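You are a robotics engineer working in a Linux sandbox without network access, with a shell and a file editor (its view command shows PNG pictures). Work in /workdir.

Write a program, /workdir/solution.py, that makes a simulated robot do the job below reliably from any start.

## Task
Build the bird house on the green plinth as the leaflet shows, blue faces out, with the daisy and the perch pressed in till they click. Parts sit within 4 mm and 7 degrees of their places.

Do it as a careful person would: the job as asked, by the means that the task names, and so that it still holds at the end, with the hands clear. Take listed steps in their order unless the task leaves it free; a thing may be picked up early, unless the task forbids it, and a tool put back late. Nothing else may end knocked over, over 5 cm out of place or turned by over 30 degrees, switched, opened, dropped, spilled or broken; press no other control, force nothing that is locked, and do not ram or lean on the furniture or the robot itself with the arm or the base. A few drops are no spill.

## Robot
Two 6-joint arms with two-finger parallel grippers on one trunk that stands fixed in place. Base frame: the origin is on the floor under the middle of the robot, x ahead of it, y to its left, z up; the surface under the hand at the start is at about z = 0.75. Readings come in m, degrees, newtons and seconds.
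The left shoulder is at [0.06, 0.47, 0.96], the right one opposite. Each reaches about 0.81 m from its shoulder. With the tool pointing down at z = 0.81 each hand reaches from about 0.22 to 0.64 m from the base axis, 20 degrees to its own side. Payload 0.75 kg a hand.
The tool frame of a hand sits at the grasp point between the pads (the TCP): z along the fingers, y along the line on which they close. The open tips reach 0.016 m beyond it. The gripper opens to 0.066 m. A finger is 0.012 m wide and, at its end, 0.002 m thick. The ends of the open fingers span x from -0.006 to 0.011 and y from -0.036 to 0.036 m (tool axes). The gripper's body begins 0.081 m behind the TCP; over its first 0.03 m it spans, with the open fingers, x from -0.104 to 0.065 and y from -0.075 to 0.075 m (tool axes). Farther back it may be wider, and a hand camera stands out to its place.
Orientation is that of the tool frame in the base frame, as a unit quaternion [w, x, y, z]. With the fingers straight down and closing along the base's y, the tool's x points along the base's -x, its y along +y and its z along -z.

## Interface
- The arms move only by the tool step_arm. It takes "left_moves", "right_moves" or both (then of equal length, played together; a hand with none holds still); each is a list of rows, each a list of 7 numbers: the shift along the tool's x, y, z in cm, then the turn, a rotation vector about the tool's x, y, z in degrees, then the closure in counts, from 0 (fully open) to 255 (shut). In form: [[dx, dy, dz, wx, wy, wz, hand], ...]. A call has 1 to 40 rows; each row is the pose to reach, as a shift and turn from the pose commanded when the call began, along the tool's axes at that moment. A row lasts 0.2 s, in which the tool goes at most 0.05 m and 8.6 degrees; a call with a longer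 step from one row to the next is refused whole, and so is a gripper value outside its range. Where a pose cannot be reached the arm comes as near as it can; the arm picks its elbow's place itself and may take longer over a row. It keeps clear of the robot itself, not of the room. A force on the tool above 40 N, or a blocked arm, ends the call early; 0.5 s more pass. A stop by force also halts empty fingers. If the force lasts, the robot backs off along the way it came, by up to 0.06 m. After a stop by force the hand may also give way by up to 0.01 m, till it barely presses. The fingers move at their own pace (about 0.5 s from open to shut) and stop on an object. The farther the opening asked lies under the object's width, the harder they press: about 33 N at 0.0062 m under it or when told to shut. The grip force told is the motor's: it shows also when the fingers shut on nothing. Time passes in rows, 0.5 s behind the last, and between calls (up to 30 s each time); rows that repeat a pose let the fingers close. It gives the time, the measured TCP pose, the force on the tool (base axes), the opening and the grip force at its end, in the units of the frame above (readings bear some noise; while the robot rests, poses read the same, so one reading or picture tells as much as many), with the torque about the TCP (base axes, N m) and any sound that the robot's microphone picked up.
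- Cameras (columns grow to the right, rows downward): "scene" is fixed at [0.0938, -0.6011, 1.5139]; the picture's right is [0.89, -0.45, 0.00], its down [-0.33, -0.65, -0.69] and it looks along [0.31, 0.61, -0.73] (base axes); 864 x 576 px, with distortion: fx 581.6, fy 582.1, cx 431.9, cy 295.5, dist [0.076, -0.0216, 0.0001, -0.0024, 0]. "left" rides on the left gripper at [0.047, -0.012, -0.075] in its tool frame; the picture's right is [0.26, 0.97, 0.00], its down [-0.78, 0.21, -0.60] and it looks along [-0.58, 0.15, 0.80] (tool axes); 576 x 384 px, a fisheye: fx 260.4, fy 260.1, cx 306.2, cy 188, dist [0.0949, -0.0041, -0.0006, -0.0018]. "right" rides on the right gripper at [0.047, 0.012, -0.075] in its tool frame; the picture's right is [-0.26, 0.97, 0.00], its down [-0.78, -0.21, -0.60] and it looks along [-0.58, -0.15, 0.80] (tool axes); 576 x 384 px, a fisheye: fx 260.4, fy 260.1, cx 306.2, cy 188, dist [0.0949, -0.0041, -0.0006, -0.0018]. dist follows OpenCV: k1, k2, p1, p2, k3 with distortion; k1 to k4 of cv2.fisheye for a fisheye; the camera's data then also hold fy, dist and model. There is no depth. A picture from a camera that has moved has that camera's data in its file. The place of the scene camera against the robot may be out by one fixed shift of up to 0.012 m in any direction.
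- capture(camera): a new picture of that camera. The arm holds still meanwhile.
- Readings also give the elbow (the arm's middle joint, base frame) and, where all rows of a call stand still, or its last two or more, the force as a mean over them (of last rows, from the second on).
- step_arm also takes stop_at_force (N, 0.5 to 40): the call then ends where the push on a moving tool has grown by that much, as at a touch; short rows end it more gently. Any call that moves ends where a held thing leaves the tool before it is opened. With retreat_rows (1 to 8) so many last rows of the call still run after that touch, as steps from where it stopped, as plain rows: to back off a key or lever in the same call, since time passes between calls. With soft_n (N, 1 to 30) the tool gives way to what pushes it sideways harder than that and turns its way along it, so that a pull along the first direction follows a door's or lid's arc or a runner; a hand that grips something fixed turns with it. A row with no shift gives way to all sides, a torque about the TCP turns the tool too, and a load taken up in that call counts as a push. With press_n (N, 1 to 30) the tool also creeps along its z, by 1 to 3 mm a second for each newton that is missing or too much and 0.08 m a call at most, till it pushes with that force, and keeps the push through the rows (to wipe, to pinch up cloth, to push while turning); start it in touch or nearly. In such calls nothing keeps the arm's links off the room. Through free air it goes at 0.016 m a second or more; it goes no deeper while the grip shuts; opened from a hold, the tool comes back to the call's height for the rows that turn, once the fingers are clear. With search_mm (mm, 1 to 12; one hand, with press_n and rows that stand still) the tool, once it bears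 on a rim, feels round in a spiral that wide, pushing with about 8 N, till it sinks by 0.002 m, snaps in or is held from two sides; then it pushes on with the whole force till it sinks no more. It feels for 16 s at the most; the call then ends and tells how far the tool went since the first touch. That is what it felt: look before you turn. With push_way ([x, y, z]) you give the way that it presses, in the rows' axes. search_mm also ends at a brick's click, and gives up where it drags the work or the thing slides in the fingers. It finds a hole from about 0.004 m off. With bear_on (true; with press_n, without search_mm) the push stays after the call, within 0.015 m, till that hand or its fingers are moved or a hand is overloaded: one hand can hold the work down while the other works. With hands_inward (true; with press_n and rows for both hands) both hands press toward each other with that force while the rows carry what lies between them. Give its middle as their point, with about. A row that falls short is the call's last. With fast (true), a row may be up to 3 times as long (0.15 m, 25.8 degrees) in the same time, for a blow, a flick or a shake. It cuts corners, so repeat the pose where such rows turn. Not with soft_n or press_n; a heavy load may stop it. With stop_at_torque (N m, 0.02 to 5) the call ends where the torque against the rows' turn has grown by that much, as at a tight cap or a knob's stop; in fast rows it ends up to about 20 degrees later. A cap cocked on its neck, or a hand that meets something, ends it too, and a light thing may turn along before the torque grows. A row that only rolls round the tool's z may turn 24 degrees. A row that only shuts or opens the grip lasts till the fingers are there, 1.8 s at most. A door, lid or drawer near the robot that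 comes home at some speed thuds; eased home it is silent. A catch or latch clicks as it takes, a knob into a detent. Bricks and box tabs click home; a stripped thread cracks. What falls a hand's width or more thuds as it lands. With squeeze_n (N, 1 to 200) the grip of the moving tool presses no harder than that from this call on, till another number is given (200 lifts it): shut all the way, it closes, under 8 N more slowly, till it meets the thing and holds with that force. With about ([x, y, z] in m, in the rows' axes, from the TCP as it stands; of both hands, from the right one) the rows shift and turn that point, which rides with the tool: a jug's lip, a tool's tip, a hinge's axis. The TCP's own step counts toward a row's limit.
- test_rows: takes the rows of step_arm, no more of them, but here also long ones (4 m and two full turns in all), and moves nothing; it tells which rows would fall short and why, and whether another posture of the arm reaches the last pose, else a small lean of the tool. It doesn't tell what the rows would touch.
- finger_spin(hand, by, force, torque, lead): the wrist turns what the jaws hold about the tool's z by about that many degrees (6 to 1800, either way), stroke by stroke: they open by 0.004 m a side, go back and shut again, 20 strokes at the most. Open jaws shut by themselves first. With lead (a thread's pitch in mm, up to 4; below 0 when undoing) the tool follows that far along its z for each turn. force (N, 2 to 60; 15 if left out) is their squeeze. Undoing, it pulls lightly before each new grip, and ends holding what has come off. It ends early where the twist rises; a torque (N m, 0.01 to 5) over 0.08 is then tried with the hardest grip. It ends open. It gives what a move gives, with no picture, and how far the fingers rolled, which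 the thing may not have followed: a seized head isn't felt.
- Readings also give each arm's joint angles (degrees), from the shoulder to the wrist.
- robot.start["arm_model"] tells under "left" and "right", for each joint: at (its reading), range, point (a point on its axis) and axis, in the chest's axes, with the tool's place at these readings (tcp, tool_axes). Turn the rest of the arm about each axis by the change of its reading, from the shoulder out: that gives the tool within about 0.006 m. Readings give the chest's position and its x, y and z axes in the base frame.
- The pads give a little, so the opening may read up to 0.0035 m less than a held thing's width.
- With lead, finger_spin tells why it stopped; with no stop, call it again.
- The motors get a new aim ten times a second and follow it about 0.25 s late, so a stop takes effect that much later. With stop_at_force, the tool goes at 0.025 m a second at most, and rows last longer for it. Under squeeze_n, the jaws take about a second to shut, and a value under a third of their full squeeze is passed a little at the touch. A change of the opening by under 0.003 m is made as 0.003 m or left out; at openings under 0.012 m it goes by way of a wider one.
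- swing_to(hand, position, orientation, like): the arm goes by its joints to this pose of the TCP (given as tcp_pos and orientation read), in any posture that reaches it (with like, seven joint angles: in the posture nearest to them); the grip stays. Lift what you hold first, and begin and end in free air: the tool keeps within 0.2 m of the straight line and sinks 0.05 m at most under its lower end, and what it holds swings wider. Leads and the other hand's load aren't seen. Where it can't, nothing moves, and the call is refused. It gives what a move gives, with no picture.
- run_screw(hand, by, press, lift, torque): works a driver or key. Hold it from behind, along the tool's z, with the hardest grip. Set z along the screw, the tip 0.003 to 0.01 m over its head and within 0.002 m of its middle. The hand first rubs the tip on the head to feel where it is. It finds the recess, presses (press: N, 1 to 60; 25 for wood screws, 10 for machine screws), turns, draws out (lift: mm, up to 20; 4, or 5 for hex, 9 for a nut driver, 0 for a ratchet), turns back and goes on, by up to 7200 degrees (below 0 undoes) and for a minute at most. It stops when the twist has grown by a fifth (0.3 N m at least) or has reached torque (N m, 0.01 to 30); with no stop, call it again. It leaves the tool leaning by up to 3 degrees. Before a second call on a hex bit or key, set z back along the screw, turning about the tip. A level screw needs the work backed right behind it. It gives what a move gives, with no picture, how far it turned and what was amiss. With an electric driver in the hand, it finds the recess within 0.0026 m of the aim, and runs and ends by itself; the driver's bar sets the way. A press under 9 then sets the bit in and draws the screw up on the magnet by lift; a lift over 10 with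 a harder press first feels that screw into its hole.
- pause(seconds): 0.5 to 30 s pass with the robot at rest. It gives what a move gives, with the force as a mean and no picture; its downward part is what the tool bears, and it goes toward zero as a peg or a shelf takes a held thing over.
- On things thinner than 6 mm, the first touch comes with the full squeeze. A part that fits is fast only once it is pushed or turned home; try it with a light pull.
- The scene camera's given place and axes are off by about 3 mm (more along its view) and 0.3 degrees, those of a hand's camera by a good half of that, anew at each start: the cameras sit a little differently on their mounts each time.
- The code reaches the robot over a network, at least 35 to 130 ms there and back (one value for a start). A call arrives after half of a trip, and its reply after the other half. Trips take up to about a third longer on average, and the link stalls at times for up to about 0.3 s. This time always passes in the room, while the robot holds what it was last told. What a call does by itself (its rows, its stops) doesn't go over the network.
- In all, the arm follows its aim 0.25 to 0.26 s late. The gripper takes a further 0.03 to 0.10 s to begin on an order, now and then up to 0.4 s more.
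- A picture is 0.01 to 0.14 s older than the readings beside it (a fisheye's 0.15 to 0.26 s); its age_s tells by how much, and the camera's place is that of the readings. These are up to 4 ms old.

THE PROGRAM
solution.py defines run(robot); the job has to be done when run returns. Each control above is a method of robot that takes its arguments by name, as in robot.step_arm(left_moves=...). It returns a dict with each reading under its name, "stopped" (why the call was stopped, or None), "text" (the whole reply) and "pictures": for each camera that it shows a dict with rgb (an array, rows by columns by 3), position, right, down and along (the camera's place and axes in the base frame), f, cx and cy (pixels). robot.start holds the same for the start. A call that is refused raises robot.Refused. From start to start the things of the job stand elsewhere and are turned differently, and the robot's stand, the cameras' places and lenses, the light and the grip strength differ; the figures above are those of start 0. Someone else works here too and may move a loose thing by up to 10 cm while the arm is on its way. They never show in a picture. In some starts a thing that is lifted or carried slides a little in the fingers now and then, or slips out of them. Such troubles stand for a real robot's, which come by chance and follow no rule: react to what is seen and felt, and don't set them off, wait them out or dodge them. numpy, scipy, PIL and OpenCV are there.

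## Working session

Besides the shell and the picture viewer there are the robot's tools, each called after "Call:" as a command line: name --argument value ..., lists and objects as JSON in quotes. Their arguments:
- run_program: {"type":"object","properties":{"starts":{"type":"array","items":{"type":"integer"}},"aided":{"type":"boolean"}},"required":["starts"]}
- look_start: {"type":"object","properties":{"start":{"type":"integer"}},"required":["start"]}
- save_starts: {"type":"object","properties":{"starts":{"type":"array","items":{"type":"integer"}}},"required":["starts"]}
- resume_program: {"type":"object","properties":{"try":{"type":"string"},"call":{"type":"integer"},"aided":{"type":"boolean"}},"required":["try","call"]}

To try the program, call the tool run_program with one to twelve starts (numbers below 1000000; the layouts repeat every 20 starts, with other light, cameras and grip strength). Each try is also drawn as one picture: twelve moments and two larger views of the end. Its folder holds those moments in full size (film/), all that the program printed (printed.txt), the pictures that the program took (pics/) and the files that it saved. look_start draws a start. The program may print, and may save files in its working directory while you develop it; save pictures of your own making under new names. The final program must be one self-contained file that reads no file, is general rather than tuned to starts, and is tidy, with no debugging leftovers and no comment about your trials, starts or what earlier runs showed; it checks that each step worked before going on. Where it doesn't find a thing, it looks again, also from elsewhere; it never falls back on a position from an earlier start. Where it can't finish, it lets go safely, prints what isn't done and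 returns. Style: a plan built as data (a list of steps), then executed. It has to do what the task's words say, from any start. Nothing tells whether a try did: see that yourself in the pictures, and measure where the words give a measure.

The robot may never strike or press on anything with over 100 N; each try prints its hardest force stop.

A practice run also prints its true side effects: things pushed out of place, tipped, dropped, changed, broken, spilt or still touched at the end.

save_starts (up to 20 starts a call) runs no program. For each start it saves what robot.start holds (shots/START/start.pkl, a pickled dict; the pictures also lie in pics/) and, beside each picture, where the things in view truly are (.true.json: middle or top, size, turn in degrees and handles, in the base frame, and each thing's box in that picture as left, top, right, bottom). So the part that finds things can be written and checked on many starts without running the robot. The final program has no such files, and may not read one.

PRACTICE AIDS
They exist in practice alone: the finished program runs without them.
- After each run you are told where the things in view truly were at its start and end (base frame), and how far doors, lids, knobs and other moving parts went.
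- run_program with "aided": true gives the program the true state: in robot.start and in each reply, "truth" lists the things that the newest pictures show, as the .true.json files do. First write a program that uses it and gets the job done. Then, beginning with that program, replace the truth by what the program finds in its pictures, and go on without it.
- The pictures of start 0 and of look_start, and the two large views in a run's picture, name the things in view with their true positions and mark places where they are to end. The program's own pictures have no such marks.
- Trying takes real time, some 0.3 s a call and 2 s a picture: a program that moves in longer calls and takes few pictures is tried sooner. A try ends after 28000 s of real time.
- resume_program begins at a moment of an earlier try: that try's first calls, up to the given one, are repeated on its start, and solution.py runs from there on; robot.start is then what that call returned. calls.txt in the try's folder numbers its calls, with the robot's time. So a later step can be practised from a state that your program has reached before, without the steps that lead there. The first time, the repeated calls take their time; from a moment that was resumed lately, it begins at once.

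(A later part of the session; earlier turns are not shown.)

View /workdir/tmp/o.png

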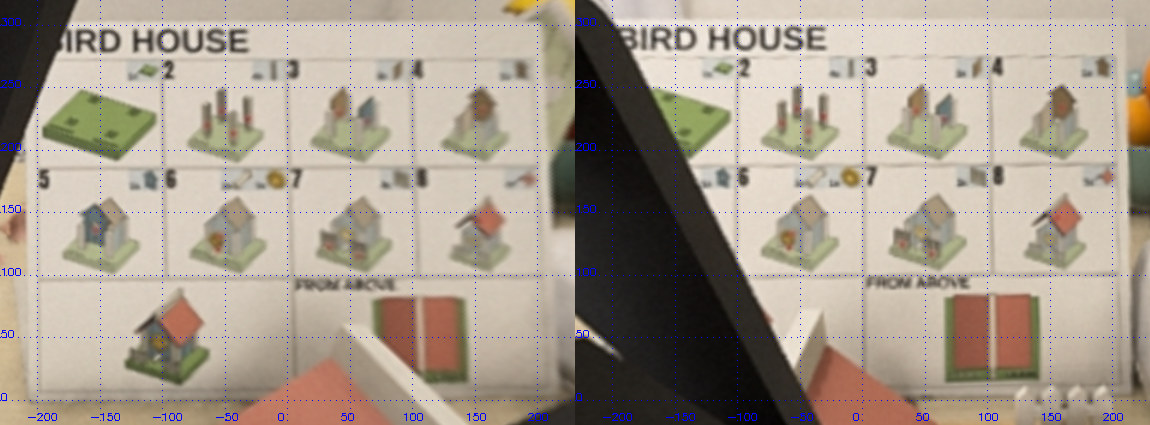

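```bash
cd /workdir; wc -l src/*.py dev/*.py; cat src/00_head.py src/10_geometry.py src/20_shapes.py
```

```text
    25 src/00_head.py
    69 src/10_geometry.py
   258 src/20_shapes.py
   241 src/30_vision.py
    75 src/40_belief.py
   110 src/50_linkage.py
   114 src/60_arm.py
    89 src/65_planning.py
   152 src/70_scene.py
   129 src/72_search.py
    76 src/74_survey.py
    62 dev/base.py
  1358 dev/core.py
    81 dev/dbg.py
    18 dev/dry.py
    19 dev/exp1.py
     5 dev/exp2.py
    39 dev/kin.py
    15 dev/plot.py
    49 dev/shapes0.py
   109 dev/vis.py
  3093 total
"""Builds the bird house on the green plinth.

Edge models of the parts are fitted to the hand cameras' pictures. One Kalman filter holds where
everything is, along with the arms' errors. Grasps, hand-overs and paths are planned against the
same models. The job itself is the list PLAN at the end of the file. Lengths are in metres, except
in the drawings of the parts, which are in millimetres.
"""
from copy import copy
from dataclasses import dataclass
from itertools import permutations, product

import cv2
import numpy as np
from scipy.spatial import ConvexHull
from scipy.spatial.transform import Rotation

DEG = np.pi / 180
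MM = 1e-3
X, Y, Z = np.eye(3)
SAME = np.eye(4)
TABLE_HEIGHT = 0.75


class Trouble(Exception):
    """A step did not work out."""
# ---------------------------------------------------------------------------------------- geometry
# Poses are 4 x 4 matrices, twists are (shift, rotation vector). Both may come in stacks.

def pose(rotation=np.eye(3), place=(0, 0, 0)):
    rotation, place = np.asarray(rotation), np.asarray(place)
    out = np.zeros(np.broadcast_shapes(rotation.shape[:-2], place.shape[:-1]) + (4, 4))
    out[..., :3, :3], out[..., :3, 3], out[..., 3, 3] = rotation, place, 1
    return out


def shift(place):
    return pose(place=place)


def turn(axis, angle=1.0, about=None):
    vector = np.asarray(axis) * np.asarray(angle, float)[..., None]
    matrix = Rotation.from_rotvec(vector.reshape(-1, 3)).as_matrix()
    out = pose(matrix.reshape(vector.shape + (3,)))
    return out if about is None else shift(about) @ out @ shift(-np.asarray(about))


def inverse(T):
    back = np.swapaxes(T[..., :3, :3], -1, -2)
    return pose(back, -(back @ T[..., :3, 3:])[..., 0])


def carry(T, points):
    return points @ np.swapaxes(T[..., :3, :3], -1, -2) + T[..., None, :3, 3]


def motion(twists):
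    return shift(twists[..., :3]) @ turn(twists[..., 3:])


def twist(T):
    vector = Rotation.from_matrix(T[..., :3, :3].reshape(-1, 3, 3)).as_rotvec()
    return np.concatenate([T[..., :3, 3], vector.reshape(T.shape[:-2] + (3,))], -1)


def adjoint(T):
    R = T[:3, :3]
    return np.block([[R, np.cross(T[:3, 3], R.T).T], [np.zeros((3, 3)), R]])


def length(vectors):
    return np.linalg.norm(vectors, axis=-1)


def unit(vectors):
    return vectors / (length(vectors)[..., None] + 1e-12)


def apart(A, B, point=(0, 0, 0)):
    """How far a point of a body moves from pose A to pose B, and by what angle the body turns."""
    step = twist(shift(-np.asarray(point)) @ inverse(A) @ B @ shift(point))
    return length(step[..., :3]), length(step[..., 3:])


def between(A, B, steps):
    """The poses on the straight way from A to B, without A."""
    return A @ motion(np.linspace(0, 1, steps + 1)[1:, None] * twist(inverse(A) @ B))


def heading(T):
    return np.arctan2(T[1, 0], T[0, 0])


def wrapped(angle):
    return (angle + np.pi) % (2 * np.pi) - np.pi
# ------------------------------------------------------------------------------------------ shapes

GREEN, BLUE, RED, YELLOW, WHITE, WOOD, BLACK = range(7)
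SHARP, ROUNDED, STRIPE = range(3)
UPRIGHT = turn(X, 90 * DEG)


def rectangle(x, y, width, height):
    return np.array([[-1, -1], [1, -1], [1, 1], [-1, 1]]) * [width / 2, height / 2] + [x, y]


def arc(x, y, radius, degrees):
    angles = np.asarray(degrees) * DEG
    return np.c_[np.cos(angles), np.sin(angles)] * radius + [x, y]


def circle(x, y, radius, corners=20):
    return arc(x, y, radius, np.arange(corners) * 360 / corners)


def mirrored(half):
    """A whole outline from its right half, which is given from the bottom up."""
    return np.array(half + [(-x, y) for x, y in half[::-1] if x], float)


def level(outline, z):
    return np.c_[outline, np.full(len(outline), float(z))]


class Shape:
    """A rigid thing: edges and coloured spots to see it by, convex solids to keep clear of."""

    def __init__(self, spacing=8):
        self.spacing = spacing
        self.edges, self.spots, self.solids, self.skin = [], [], [], []

    def edge(self, frame, a, b, normal_1, normal_2, kind=SHARP):
        R = frame[:3, :3]
        self.edges.append((*carry(frame, np.array([a, b])), R @ normal_1, R @ normal_2, kind))

    def spot(self, frame, points, normal, colour):
        self.spots += [(p, frame[:3, :3] @ normal, colour) for p in carry(frame, points)]

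    def solid(self, corners):
        hull = ConvexHull(corners)
        self.solids.append(np.unique(hull.equations.round(5), axis=0) * [1, 1, 1, MM])
        for face in hull.points[hull.simplices]:
            n = int(length(face - np.roll(face, 1, 0)).max() / self.spacing * 2) + 1
            self.skin += [np.array([i, j, n - i - j]) @ face / n
                          for i in range(n + 1) for j in range(n + 1 - i)]
        self.skin = list(hull.points[hull.vertices]) + self.skin
        return self

    def block(self, outline, z0, z1, frame=SAME):
        return self.solid(carry(frame, np.r_[level(outline, z0), level(outline, z1)]))

    def prism(self, outline, z0, z1, colour, frame=SAME, top=None, pieces=None, sockets=(),
              holes=(), stripes=(), kind=SHARP):
        """An outline drawn out from z0 to z1. Pieces are convex outlines that fill it."""
        outline = np.array(outline, float)
        sides = np.roll(outline, -1, 0) - outline
        normals = unit(level(sides[:, ::-1] * [1, -1], 0))
        for i, (a, side) in enumerate(zip(outline, sides)):
            self.edge(frame, [*a, z1], [*(a + side), z1], Z, normals[i])
            self.edge(frame, [*a, z0], [*(a + side), z0], -Z, normals[i])
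            if np.cross(normals[i - 1], normals[i])[2] > 0:
                self.edge(frame, [*a, z0], [*a, z1], normals[i - 1], normals[i], kind)
            for u, z in product(self.stations(0, length(side)), self.stations(z0, z1)):
                self.spot(frame, level([a + unit(side) * u], z), normals[i], colour)
        for z, normal, paint, cuts in ((z1, Z, colour if top is None else top, [*sockets, *holes]),
                                       (z0, -Z, colour, holes)):
            for cut in cuts:
                for a, b in zip(cut, np.roll(cut, -1, 0)):
                    self.edge(frame, [*a, z], [*b, z], normal, normal)
            grid = product(*(self.stations(*span) for span in zip(outline.min(0), outline.max(0))))
            inner = [p for p in grid if cv2.pointPolygonTest(np.float32(outline), p, True) > 1.5
                     and all(cv2.pointPolygonTest(np.float32(c), p, True) < -2 for c in cuts)]
            self.spot(frame, level(np.reshape(inner, (-1, 2)), z), normal, paint)
        for a, b in stripes:
            self.edge(frame, [*a, z1], [*b, z1], Z, Z, STRIPE)
        for piece in [outline] if pieces is None else pieces:
            self.block(piece, z0, z1, frame)
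        return self

    def lathe(self, profile, colour, corners=16):
        """A profile of (radius, height) pairs, from the bottom up, turned about z."""
        profile = np.array(profile, float)
        sides = np.diff(profile, axis=0)
        normals = unit(np.c_[sides[:, 1], 0 * sides[:, 1], -sides[:, 0]])
        points = np.insert(profile, 1, 0, axis=1)
        ahead, half = (turn(Z, k * np.pi / corners)[:3, :3] for k in (2, 1))
        for frame, k in product(turn(Z, np.arange(corners) * 2 * np.pi / corners), range(len(sides))):
            if sides[k, 1]:
                self.edge(frame, points[k], points[k + 1], half.T @ normals[k], half @ normals[k], ROUNDED)
                for u in self.stations(0, length(sides[k])):
                    self.spot(frame, points[k] + unit(points[[k + 1]] - points[k]) * u, normals[k], colour)
            if k and normals[k - 1] @ (points[k + 1] - points[k]) < 0:
                self.edge(frame, points[k], ahead @ points[k], half @ normals[k - 1], half @ normals[k], ROUNDED)
        return self

    def stations(self, start, end):
        count = max(1, round((end - start) / self.spacing))
        return start + (np.arange(count) + 0.5) * (end - start) / count

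    def done(self):
        """Turns the drawing into arrays in metres."""
        if self.edges:
            a, b, self.normal_1, self.normal_2, self.kind = map(np.array, zip(*self.edges))
            self.start, self.end = a * MM, b * MM
            spots, normals, colours = map(np.array, zip(*self.spots))
            bare = self.distance((spots + normals) * MM) > -0.5 * MM
            self.spots, self.spot_normals, self.colours = spots[bare] * MM, normals[bare], colours[bare]
            self.size = length(np.ptp(self.spots, axis=0)) / 2
        skin = np.array(self.skin)
        first = np.unique(np.round(skin / self.spacing), axis=0, return_index=True)[1]
        self.skin = skin[np.union1d(first, ConvexHull(skin).vertices)] * MM
        self.middle = (self.skin.min(0) + self.skin.max(0)) / 2
        self.radius = length(self.skin - self.middle).max()
        return self

    def joined(self, members):
        """This shape together with others, which are (shape, pose) pairs."""
        whole, members = copy(self), [(self, SAME), *members]
        for name in ("start", "end", "spots", "skin"):
            setattr(whole, name, np.concatenate([carry(T, getattr(s, name)) for s, T in members]))
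        for name in ("normal_1", "normal_2", "spot_normals"):
            setattr(whole, name, np.concatenate([getattr(s, name) @ T[:3, :3].T for s, T in members]))
        for name in ("kind", "colours"):
            setattr(whole, name, np.concatenate([getattr(s, name) for s, _ in members]))
        whole.solids = [planes @ inverse(T) for s, T in members for planes in s.solids]
        whole.radius = length(whole.skin - whole.middle).max()
        return whole

    def distance(self, points):
        """No more than the distance of points from the shape; below zero inside it."""
        return np.min([(points @ s[:, :3].T + s[:, 3]).max(-1) for s in self.solids], axis=0)

    def depth(self, origin, rays, grown=0.0):
        """At what multiple of each ray the shape is met first."""
        nearest = np.full(len(rays), np.inf)
        for planes in self.solids:
            height, slope = planes[:, :3] @ origin + planes[:, 3] - grown, rays @ planes[:, :3].T
            at = -height / np.where(slope == 0, 1e-12, slope)
            enter = np.where(slope < 0, at, 0).max(1)
            leave = np.where(slope < 0, np.inf, at).min(1)
            nearest = np.where(np.maximum(enter, 0) < leave, np.minimum(nearest, enter), nearest)
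        return nearest


SOCKETS = [(-50, 65), (50, 65), (-50, -35), (50, -35)]
SLOTS = [(-56, -71), (56, -71)]
POST_RACK = [(40, -40), (40, 40), (105, -40), (105, 40)]
PANEL_RACK = [(-80, -72), (-80, -24), (-80, 24), (-80, 72)]
FENCE_RACK = [(100, 5.5), (100, 58.5)]


def draw_post():
    outline = [(-11, -11), (11, -11), (11, -3.6), (6, -3.6), (6, 3.6), (11, 3.6), (11, 11),
               (3.6, 11), (3.6, 6), (-3.6, 6), (-3.6, 11), (-11, 11)]
    pieces = [rectangle(-2.5, -2.5, 17, 17), rectangle(0, -7.3, 22, 7.4),
              rectangle(-7.3, 0, 7.4, 22), rectangle(7.3, 7.3, 7.4, 7.4)]
    return Shape().prism(outline, 0, 115, WHITE, pieces=pieces)


def draw_wall():
    outline = mirrored([(40, 0), (43, 3), (43, 92), (40, 95)])
    stripes = [((x, 2), (x, 93)) for x in (-26, -8.7, 8.7, 26)]
    return Shape().prism(outline, -3, 3, WOOD, UPRIGHT, top=BLUE, stripes=stripes)


def draw_gable(holes, stripes):
    outline = mirrored([(43, 0), (43, 95), (61, 95), (0, 156)])
    pieces = [rectangle(0, 50, 86, 100), mirrored([(61, 95), (0, 156)])]
    return Shape().prism(outline, -3, 3, WOOD, UPRIGHT, top=BLUE, pieces=pieces, holes=holes,
                         stripes=[((x, 2), (x, 150 - abs(x))) for x in stripes])


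def draw_fence():
    outline = mirrored([(30, 0), (30, 52), (24, 58), (18, 52), (18, 45), (14, 45), (14, 52),
                        (8, 58), (2, 52), (2, 45)])
    picket = mirrored([(6, 0), (6, 52), (0, 58)])
    pieces = [rectangle(0, 22.5, 60, 45)] + [picket + [x, 0] for x in (-24, -8, 8, 24)]
    return Shape(6).prism(outline, -3, 3, WHITE, UPRIGHT, pieces=pieces,
                          holes=[rectangle(x, 31.5, 4, 15) for x in (-16, 0, 16)])


def draw_daisy():
    petals = [(*centre, 7.5) for centre in circle(0, 0, 18.5, 8)]
    outline = np.concatenate([arc(*petal, 45 * i + np.linspace(-80, 80, 7)) for i, petal in enumerate(petals)])
    pieces = [circle(0, 0, 19, 8)] + [circle(*petal, 8) for petal in petals]
    shape = Shape(5).prism(outline, 5, 17, YELLOW, pieces=pieces, holes=[circle(0, 0, 9.9)], kind=ROUNDED)
    return shape.prism(circle(0, 0, 13), 0, 5, YELLOW, holes=[circle(0, 0, 9.9)], kind=ROUNDED)


def draw_perch():
    profile = [(0, 0), (4, 0), (4, 5), (7.5, 5), (7.5, 8), (5.6, 9.5), (5.6, 36), (8, 40), (8, 45), (5, 49), (0, 49)]
    shape = Shape(5).lathe(profile, WHITE)
    for radius, z0, z1 in ((4, 0, 5), (7.5, 5, 8.5), (5.6, 8.5, 36)):
        shape.block(circle(0, 0, radius, 8), z0, z1)
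    return shape.solid(np.concatenate([level(circle(0, 0, r, 8), z) for r, z in profile[6:]]))


def draw_roof():
    slope = np.array([(74.5, 0.5), (78, 4), (0, 82), (0, 75)])
    shape = Shape(10).prism(mirrored([(0, 75), (74.5, 0.5), (78, 4), (0, 82)]), -74, 74, RED, UPRIGHT,
                            pieces=[slope, slope * [-1, 1]])
    return shape.prism(rectangle(0, 88, 14, 24), -76, 76, WHITE, UPRIGHT)


def draw_boards():
    left = Shape(20).prism(rectangle(0, 0, 300, 210), 0, 9, WOOD)
    left.prism(rectangle(-80, 0, 110, 176), 9, 31, WOOD).prism(rectangle(72.5, 0, 109, 124), 9, 27, WOOD)
    right = Shape(20).prism(rectangle(0, 0, 300, 210), 0, 9, WOOD).prism(rectangle(100, 31, 76, 86), 9, 23, WOOD)
    right.prism(rectangle(120, -66, 28, 28), 9, 21, WOOD, sockets=[circle(120, -66, 4.6, 12)])
    return left, right


def draw_plinth():
    sockets = [rectangle(*at, 22.3, 22.3) for at in SOCKETS] + [rectangle(*at, 60.4, 6.4) for at in SLOTS]
    return Shape(14).prism(rectangle(0, 0, 190, 170), 0, 26, GREEN, sockets=sockets)


def draw_leaflet():
    leaflet = Shape(30).prism(rectangle(0, 148.5, 420, 297), -3, 0, WHITE, shift(-96 * Y) @ turn(X, 63 * DEG))
    return leaflet.solid(np.array([(x, y, z) for x in (-210, 210) for y, z in ((-104, 0), (96, 0), (38, 258))]))


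def draw_lamp():
    """The lamp is known by its display and its two keys."""
    def rounded(width, depth, radius):
        corners = rectangle(0, 0, width - 2 * radius, depth - 2 * radius)
        return np.concatenate([arc(*at, radius, 90 * i + np.array([180, 210, 240, 270])) for i, at in enumerate(corners)])

    marks = [rectangle(0, -8, 30, 16), circle(-15, -43, 9.3, 12), circle(15, -43, 9.3, 12)]
    lamp = Shape(30).solid(np.r_[level(rounded(224, 196, 45), 0), level(rounded(216, 192, 45), 70),
                                 level(rounded(184, 170, 35), 99)])
    for mark in marks:
        for a, b in zip(mark, np.roll(mark, -1, 0)):
            lamp.edge(SAME, [*a, 99], [*b, 99], Z, Z)
        lamp.spot(SAME, level(0.3 * mark.mean(0) + 0.7 * mark, 99), Z, BLACK)
    lamp.spot(SAME, level(circle(0, -30, 45, 24), 99), Z, WHITE)
    return lamp


SHAPES = {name: shape.done() for name, shape in {
    "plinth": draw_plinth(),
    "post": draw_post(),
    "wall": draw_wall(),
    "plain gable": draw_gable([], (-26, -8.7, 8.7, 26)),
    "drilled gable": draw_gable([circle(0, 70, 13.7), circle(0, 25, 4.4, 12)], (-26, 26)),
    "fence": draw_fence(),
    "daisy": draw_daisy(),
    "perch": draw_perch(),
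    "roof": draw_roof(),
    "leaflet": draw_leaflet(),
    "lamp": draw_lamp(),
    **dict(zip(("left board", "right board"), draw_boards())),
}.items()}
```

```bash
cd /workdir; cat src/30_vision.py src/40_belief.py
```

```text
# ------------------------------------------------------------------------------------------ vision

# Each paint's mean and spread of (log red/green, log blue/green), under neutral light.
PAINTS = {GREEN: (-0.10, -0.43, 0.08, 0.16), BLUE: (-0.09, 0.0, 0.08, 0.10), RED: (0.50, -0.20, 0.14, 0.10),
          YELLOW: (0.20, -1.05, 0.10, 0.32), WHITE: (0.08, -0.13, 0.07, 0.10), WOOD: (0.22, -0.35, 0.08, 0.12)}
TABLE_HUE = (0.10, -0.21)
TONES = np.float32([[0.33, 0.33, 0.33], [0.9, -0.9, 0], [0.45, 0.45, -0.9]])
IMAGE_CIRCLE = 298


def camera_reading(picture):
    u, _, v = np.linalg.svd(np.c_[picture["right"], picture["down"], picture["along"]])
    return pose(u @ v, picture["position"])


@dataclass
class Match:
    """A shape fitted to a picture: its pose before the camera, and how well the picture bears it out."""
    pose: np.ndarray
    information: np.ndarray
    gradient: np.ndarray
    edges: int
    edge_share: float
    colour_share: float
    score: float

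    @property
    def good(self):
        return self.edges >= 15 and self.edge_share > 0.5 and self.colour_share > 0.4


class View:
    """One picture of a hand's fisheye camera. All poses here are in the camera's frame.

    The cast is the light's hue. If it is not known, the picture is taken to be mostly table top.
    """

    def __init__(self, picture, cast=None):
        self.picture, self.rgb = picture, picture["rgb"].astype(np.float32)
        self.size = np.array(self.rgb.shape[1::-1])
        self.focal = np.array([picture["f"], picture["fy"]])
        self.centre = np.array([picture["cx"], picture["cy"]])
        self.lens = np.array(picture["dist"], float)
        self.tones = self.rgb @ TONES.T
        logs = np.log(cv2.GaussianBlur(self.rgb, (0, 0), 1) + 4)
        self.hues = logs[..., [0, 2]] - logs[..., [1]]
        lit = (self.rgb.min(-1) > 80) & (self.rgb.max(-1) < 253)
        self.cast = cast = np.median(self.hues[lit], axis=0) - TABLE_HUE if cast is None else cast
        self.paints = np.array([np.exp(-0.5 * (((self.hues - cast - p[:2]) / p[2:]) ** 2).sum(-1) / 2.5)
                                for p in map(np.array, PAINTS.values())]) * (self.rgb.max(-1) > 55)
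        self.paints = np.r_[self.paints, [np.clip(1.6 - self.rgb.max(-1) / 150, 0, 1)]]
        self.slopes = None

    def project(self, points):
        radius = np.hypot(points[..., 0], points[..., 1]) + 1e-9
        angle = np.minimum(np.arctan2(radius, points[..., 2]), 1.5)
        bent = angle * np.polyval([*self.lens[::-1], 1], angle * angle)
        return points[..., :2] * (bent / radius)[..., None] * self.focal + self.centre

    def rays(self, pixels):
        plane = (pixels - self.centre) / self.focal
        angles = np.linspace(0, 1.5, 300)
        angle = np.interp(length(plane), angles * np.polyval([*self.lens[::-1], 1], angles ** 2), angles)
        return np.concatenate([unit(plane) * np.sin(angle)[..., None], np.cos(angle)[..., None]], -1)

    def shows(self, pixels):
        framed = ((pixels > 3) & (pixels < self.size - 4)).all(-1)
        return framed & (length(pixels - self.centre) < IMAGE_CIRCLE)

    def cells(self, pixels):
        u, v = np.moveaxis(np.clip(np.rint(pixels).astype(int), 0, self.size - 1), -1, 0)
        return v, u

    def visible(self, points, screens):
        """Which points show in the picture. Screens are (shape, pose, growth) of what may hide them."""
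        clear = self.shows(self.project(points))
        for shape, M, grown in screens:
            local = inverse(M)
            which = np.nonzero(clear)[0]
            rays, middle = points[which], carry(M, shape.middle[None])[0]
            nearest = rays * np.clip(rays @ middle / (rays * rays).sum(1), 0, 1)[:, None]
            which = which[length(nearest - middle) < shape.radius + grown]
            if len(which):
                clear[which] = shape.depth(local[:3, 3], points[which] @ local[:3, :3].T, grown) > 1
        return clear

    def outline(self, shape, M, screens, gap=4):
        """Points on the visible edges, `gap` pixels apart, and the edges that they lie on."""
        toward = unit(inverse(M)[:3, 3] - (shape.start + shape.end) / 2)
        facing_1, facing_2 = (shape.normal_1 * toward).sum(1), (shape.normal_2 * toward).sum(1)
        rim = (facing_1 > 0) != (facing_2 > 0)
        crease = (np.minimum(facing_1, facing_2) > 0.12) & (shape.kind != ROUNDED)
        span = length(self.project(carry(M, shape.start)) - self.project(carry(M, shape.end))).clip(0, 600)
        counts = np.diff(np.floor(np.cumsum(span * (rim | crease)) / gap), prepend=0).astype(int)
        edges = np.repeat(np.arange(len(counts)), counts)
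        part = (np.arange(len(edges)) - (np.cumsum(counts) - counts)[edges] + 0.5) / counts[edges]
        points = shape.start[edges] + (shape.end - shape.start)[edges] * part[:, None]
        seen = self.visible(carry(M, points), screens + [(shape, M, -0.3 * MM)])
        return points[seen], edges[seen]

    def patches(self, shape, M, screens):
        """The visible spots' pixels and paints."""
        front = (unit(inverse(M)[:3, 3] - shape.spots) * shape.spot_normals).sum(1) > 0.2
        points = carry(M, shape.spots[front])
        seen = self.visible(points, screens + [(shape, M, -0.3 * MM)])
        return self.cells(self.project(points[seen])), shape.colours[front][seen]

    def offsets(self, pixels, normals, stripe, reach):
        """How far along its normal each point lies from the likeliest edge, and that edge's weight."""
        steps = np.arange(-np.ceil(reach) - 2, np.ceil(reach) + 2.1, 0.5)
        profile = 0
        for side in (-1.3, 0, 1.3):
            grid = (pixels + side * normals[:, ::-1] * [1, -1])[:, None] + steps[:, None] * normals[:, None]
            profile = profile + cv2.remap(self.tones, np.float32(grid), None, cv2.INTER_LINEAR,
                                          borderMode=cv2.BORDER_REPLICATE) / 3
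        slope = length(profile[:, 5:-1] + profile[:, 4:-2] - profile[:, 2:-4] - profile[:, 1:-5]) / 2
        groove = profile[:, :-6, 0] + profile[:, 6:, 0] - 2 * profile[:, 3:-3, 0]
        strength = np.where(stripe[:, None], groove, slope)
        before, here, after, steps = strength[:, :-2], strength[:, 1:-1], strength[:, 2:], steps[4:-4]
        peaks = (here > before) & (here >= after) & (here > 5)
        liking = peaks * np.minimum(here, 25) * np.exp(-(steps / reach) ** 2)
        best = np.arange(len(pixels)), liking.argmax(1)
        bend = np.minimum(before[best] - 2 * here[best] + after[best], -1e-6)
        offset = steps[best[1]] + 0.25 * (before[best] - after[best]) / bend
        return offset * peaks[best], np.minimum(here[best] / 20, 1) * peaks[best]

    def fit(self, shape, M, expected, covariance, screens, reaches):
        """Moves a shape from pose M onto the picture's edges, weighing what was expected of it."""
        prior = np.linalg.inv(covariance)
        for reach in reaches:
            points, edges = self.outline(shape, M, screens)
            if len(points) < 8:
                return Match(M, 0 * prior, np.zeros(6), len(points), 0, 0, 0)
            pixels = self.project(carry(M, points))
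            moves = np.stack([self.project(carry(M, points + 1e-5 * e)) - pixels for e in (X, Y, Z)], -1) / 1e-5
            along = unit((moves @ (shape.end - shape.start)[edges, :, None])[..., 0])
            normals = along[:, ::-1] * [1, -1]
            across = (normals[:, None] @ moves)[:, 0]
            rows = np.c_[across, np.cross(points, across)]
            offset, weight = self.offsets(pixels, normals, shape.kind[edges] == STRIPE, reach)
            shared = 0.15 ** 2 + (0.08 * MM * length(across)) ** 2
            weight = weight / (0.35 ** 2 + np.bincount(edges)[edges] * shared)
            astray, step = twist(inverse(expected) @ M), np.zeros(6)
            for tolerance in reach * np.array([0.8, 0.4, 0.25, 0.25]):
                trust = weight / (1 + ((offset - rows @ step) / tolerance) ** 2) ** 2
                information, gradient = rows.T @ (rows * trust[:, None]), rows.T @ (trust * offset)
                step = np.linalg.solve(information + prior, gradient - prior @ astray)
            M = M @ motion(step)
        hits = (weight > 0) * np.exp(-((offset - rows @ step) / 1.1) ** 4)
        share = np.average(hits, weights=np.bincount(edges)[edges] ** -0.5)
        cells, colours = self.patches(shape, M, screens)
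        colour = self.paints[(colours, *cells)].mean() if len(colours) >= 3 else 0.5
        astray = twist(inverse(expected) @ M)
        score = (share + 0.6 * colour - 0.75) * np.sqrt(len(hits)) - 0.03 * astray @ prior @ astray
        return Match(M, information, gradient - information @ step, len(hits), share, colour, score)

    def depth_map(self, screens):
        """The distance to the nearest screen, for every fourth pixel."""
        grid = np.stack(np.meshgrid(*(np.arange(2, n, 4.0) for n in self.size)), -1)
        rays = self.rays(grid).reshape(-1, 3)
        depth = np.where(self.shows(grid).ravel(), np.inf, 0)
        for shape, M, grown in screens:
            local, middle = inverse(M), carry(M, shape.middle[None])[0]
            near = length(rays * np.maximum(rays @ middle, 0)[:, None] - middle) < shape.radius + grown
            met = shape.depth(local[:3, 3], rays[near] @ local[:3, :3].T, grown)
            depth[near] = np.minimum(depth[near], met)
        return depth.reshape(grid.shape[:2])

    def edge_maps(self):
        """For eight directions, how plainly an edge runs across that direction near each pixel."""
        if self.slopes is None:
            smooth = cv2.GaussianBlur(self.tones, (0, 0), 1)
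            dx, dy = cv2.Sobel(smooth, -1, 1, 0) / 4, cv2.Sobel(smooth, -1, 0, 1) / 4
            slopes = np.array([length(dx * c + dy * s) for c, s in np.float32(circle(0, 0, 1, 16)[:8])])
            top = slopes.max(0) + 1e-3
            self.slopes = np.array([cv2.GaussianBlur((s / top) ** 6 * np.minimum(top / 15, 1), (0, 0), 1.5)
                                    for s in slopes])
            self.slopes -= 0.5 * self.slopes.mean(0)
        return self.slopes

    def rate(self, shape, poses, depth, spots, marks):
        """A quick score for each of many poses, from so many of the spots and edges that face the camera."""
        eyes = inverse(poses)[:, :3, 3]

        def facing(points, normals):
            return eyes @ normals.T > (points * normals).sum(1)

        def drawn(weights, count):
            total = np.cumsum(weights + 1e-9).reshape(weights.shape)
            aims = total[:, -1:] - (weights + 1e-9).sum(1, keepdims=True) * (np.arange(count) + 0.5) / count
            return np.searchsorted(total.ravel(), aims) % weights.shape[1]

        def look_up(points):
            points = carry(poses, points).astype(np.float32)
            pixels = self.project(points)
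            v, u = self.cells(pixels)
            return pixels, (v, u), self.shows(pixels) & (length(points) < depth[v // 4, u // 4] + 4 * MM)

        some = np.random.default_rng(0).permutation(len(shape.spots))[:4 * spots]
        pick = some[drawn(facing(shape.spots[some], shape.spot_normals[some]), spots)]
        _, cells, seen = look_up(shape.spots[pick])
        score = np.where(seen, self.paints[(shape.colours[pick], *cells)], 0.4).mean(1)
        if not marks:
            return score
        spans = shape.end - shape.start
        one, two = facing(shape.start, shape.normal_1), facing(shape.start, shape.normal_2)
        pick = drawn(((one != two) + 0.5 * (one & two & (shape.kind == SHARP))) * np.sqrt(length(spans)), marks)
        points = shape.start[pick] + spans[pick] * (np.arange(marks)[:, None] * 0.618 % 0.8 + 0.1)
        pixels, cells, seen = look_up(points)
        along = look_up(points + 3e-4 * unit(spans)[pick])[0] - pixels
        direction = np.rint(np.arctan2(along[..., 0], -along[..., 1]) * 8 / np.pi).astype(int) % 8
        return 0.6 * score + 1.5 * np.where(seen, self.edge_maps()[(direction, *cells)], 0.1).mean(1)


def shortlist(shape, poses, sights, count, gap, scatter=None):
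    """The best few of many poses, a gap apart from one another. A sight is (view, base in camera, screens).

    Scatter takes poses and gives others near them, by which the best ones are bettered.
    """
    depths = [view.depth_map(screens) for view, _, screens in sights]

    def scores(poses, *effort):
        return np.concatenate([sum(view.rate(shape, eye @ chunk, depth, *effort) for (view, eye, _), depth in zip(sights, depths))
                               for chunk in np.array_split(poses, len(poses) // 2000 + 1)])

    while len(poses) > 2500:
        marks = min(60, 800000 // len(poses))
        ranking = np.argsort(-scores(poses, max(6, marks // 2), marks * (marks >= 8)))
        poses = poses[ranking[:min(70000, len(poses) // 5)]]
    poses = poses[np.argsort(-scores(poses, 40, 80))]
    corners = carry(poses, shape.middle + 0.6 * shape.size * np.r_[np.eye(3), -np.eye(3)])
    chosen = []
    while len(poses) and len(chosen) < count:
        chosen.append(poses[0])
        other = length(corners - corners[0]).max(1) > gap
        poses, corners = poses[other], corners[other]
    chosen = np.array(chosen)
    for _ in range(2 if scatter else 0):
        near = np.concatenate([chosen[:, None], scatter(np.repeat(chosen, 60, 0)).reshape(-1, 60, 4, 4)], 1)
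        chosen = near[np.arange(len(near)), scores(near.reshape(-1, 4, 4), 24, 60).reshape(len(near), -1).argmax(1)]
    return chosen
# -------------------------------------------------------------------------------------- estimation

def spread(shifts, turns):
    """Six standard deviations, from millimetres and degrees."""
    return np.r_[np.broadcast_to(shifts, 3) * MM, np.broadcast_to(turns, 3) * DEG]


class Belief:
    """A Kalman filter over the errors of all members. Each member keeps its own mean."""

    def __init__(self):
        self.covariance = np.zeros((0, 0))
        self.members = []

    def enlist(self, member, deviations):
        start = len(self.covariance)
        self.covariance = np.pad(self.covariance, (0, len(deviations)))
        self.covariance[start:, start:] = np.diag(np.square(deviations))
        self.members.append(member)
        return slice(start, len(self.covariance))

    def relation(self, eye, thing):
        """A thing's pose as seen from another, that pose's Jacobian and its covariance."""
        T = thing.pose()
        rows = adjoint(inverse(T)) @ (thing.jacobian() - eye.jacobian())
        return inverse(eye.pose()) @ T, rows, rows @ self.covariance @ rows.T

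    def update(self, eye, thing, measured, information, gradient=np.zeros(6)):
        total = np.zeros(len(self.covariance))
        for _ in range(5):
            expected, rows, covariance = self.relation(eye, thing)
            gain = self.covariance @ rows.T @ np.linalg.inv(np.eye(6) + information @ covariance)
            error = twist(inverse(measured) @ expected) - rows @ total
            step = gain @ (gradient - information @ error) - total
            total += step
            for member in self.members:
                member.correct(step[member.index])
            if np.abs(step).max() < 2e-3:
                break
        self.covariance -= gain @ information @ rows @ self.covariance
        self.covariance = (self.covariance + self.covariance.T) / 2


class Frame:
    """A pose that is estimated against its parent, or against the robot's base if it has none."""

    def __init__(self, belief, parent=None, local=SAME, deviations=np.zeros(6)):
        self.belief, self.parent, self.local = belief, parent, local
        self.index = belief.enlist(self, deviations)

    def pose(self):
        return self.parent.pose() @ self.local if self.parent else self.local

    def jacobian(self):
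        rows = self.parent.jacobian() if self.parent else np.zeros((6, len(self.belief.covariance)))
        rows[:, self.index] += adjoint(self.pose())
        return rows

    def correct(self, step):
        self.local = self.local @ motion(step)

    def fade(self, kept):
        self.belief.covariance[self.index] *= kept
        self.belief.covariance[:, self.index] *= kept

    def loosen(self, deviations, axes=None):
        """Allows for an unseen move, along and about the given axes or else its own."""
        into = np.eye(6) if axes is None else adjoint(inverse(self.pose()) @ axes)
        self.belief.covariance[self.index, self.index] += into * np.square(deviations) @ into.T

    def put(self, parent, T, deviations, axes=None):
        """Starts afresh at pose T in the base frame."""
        self.parent, self.local = parent, inverse(parent.pose()) @ T if parent else T
        self.fade(0)
        self.loosen(deviations, axes)
```

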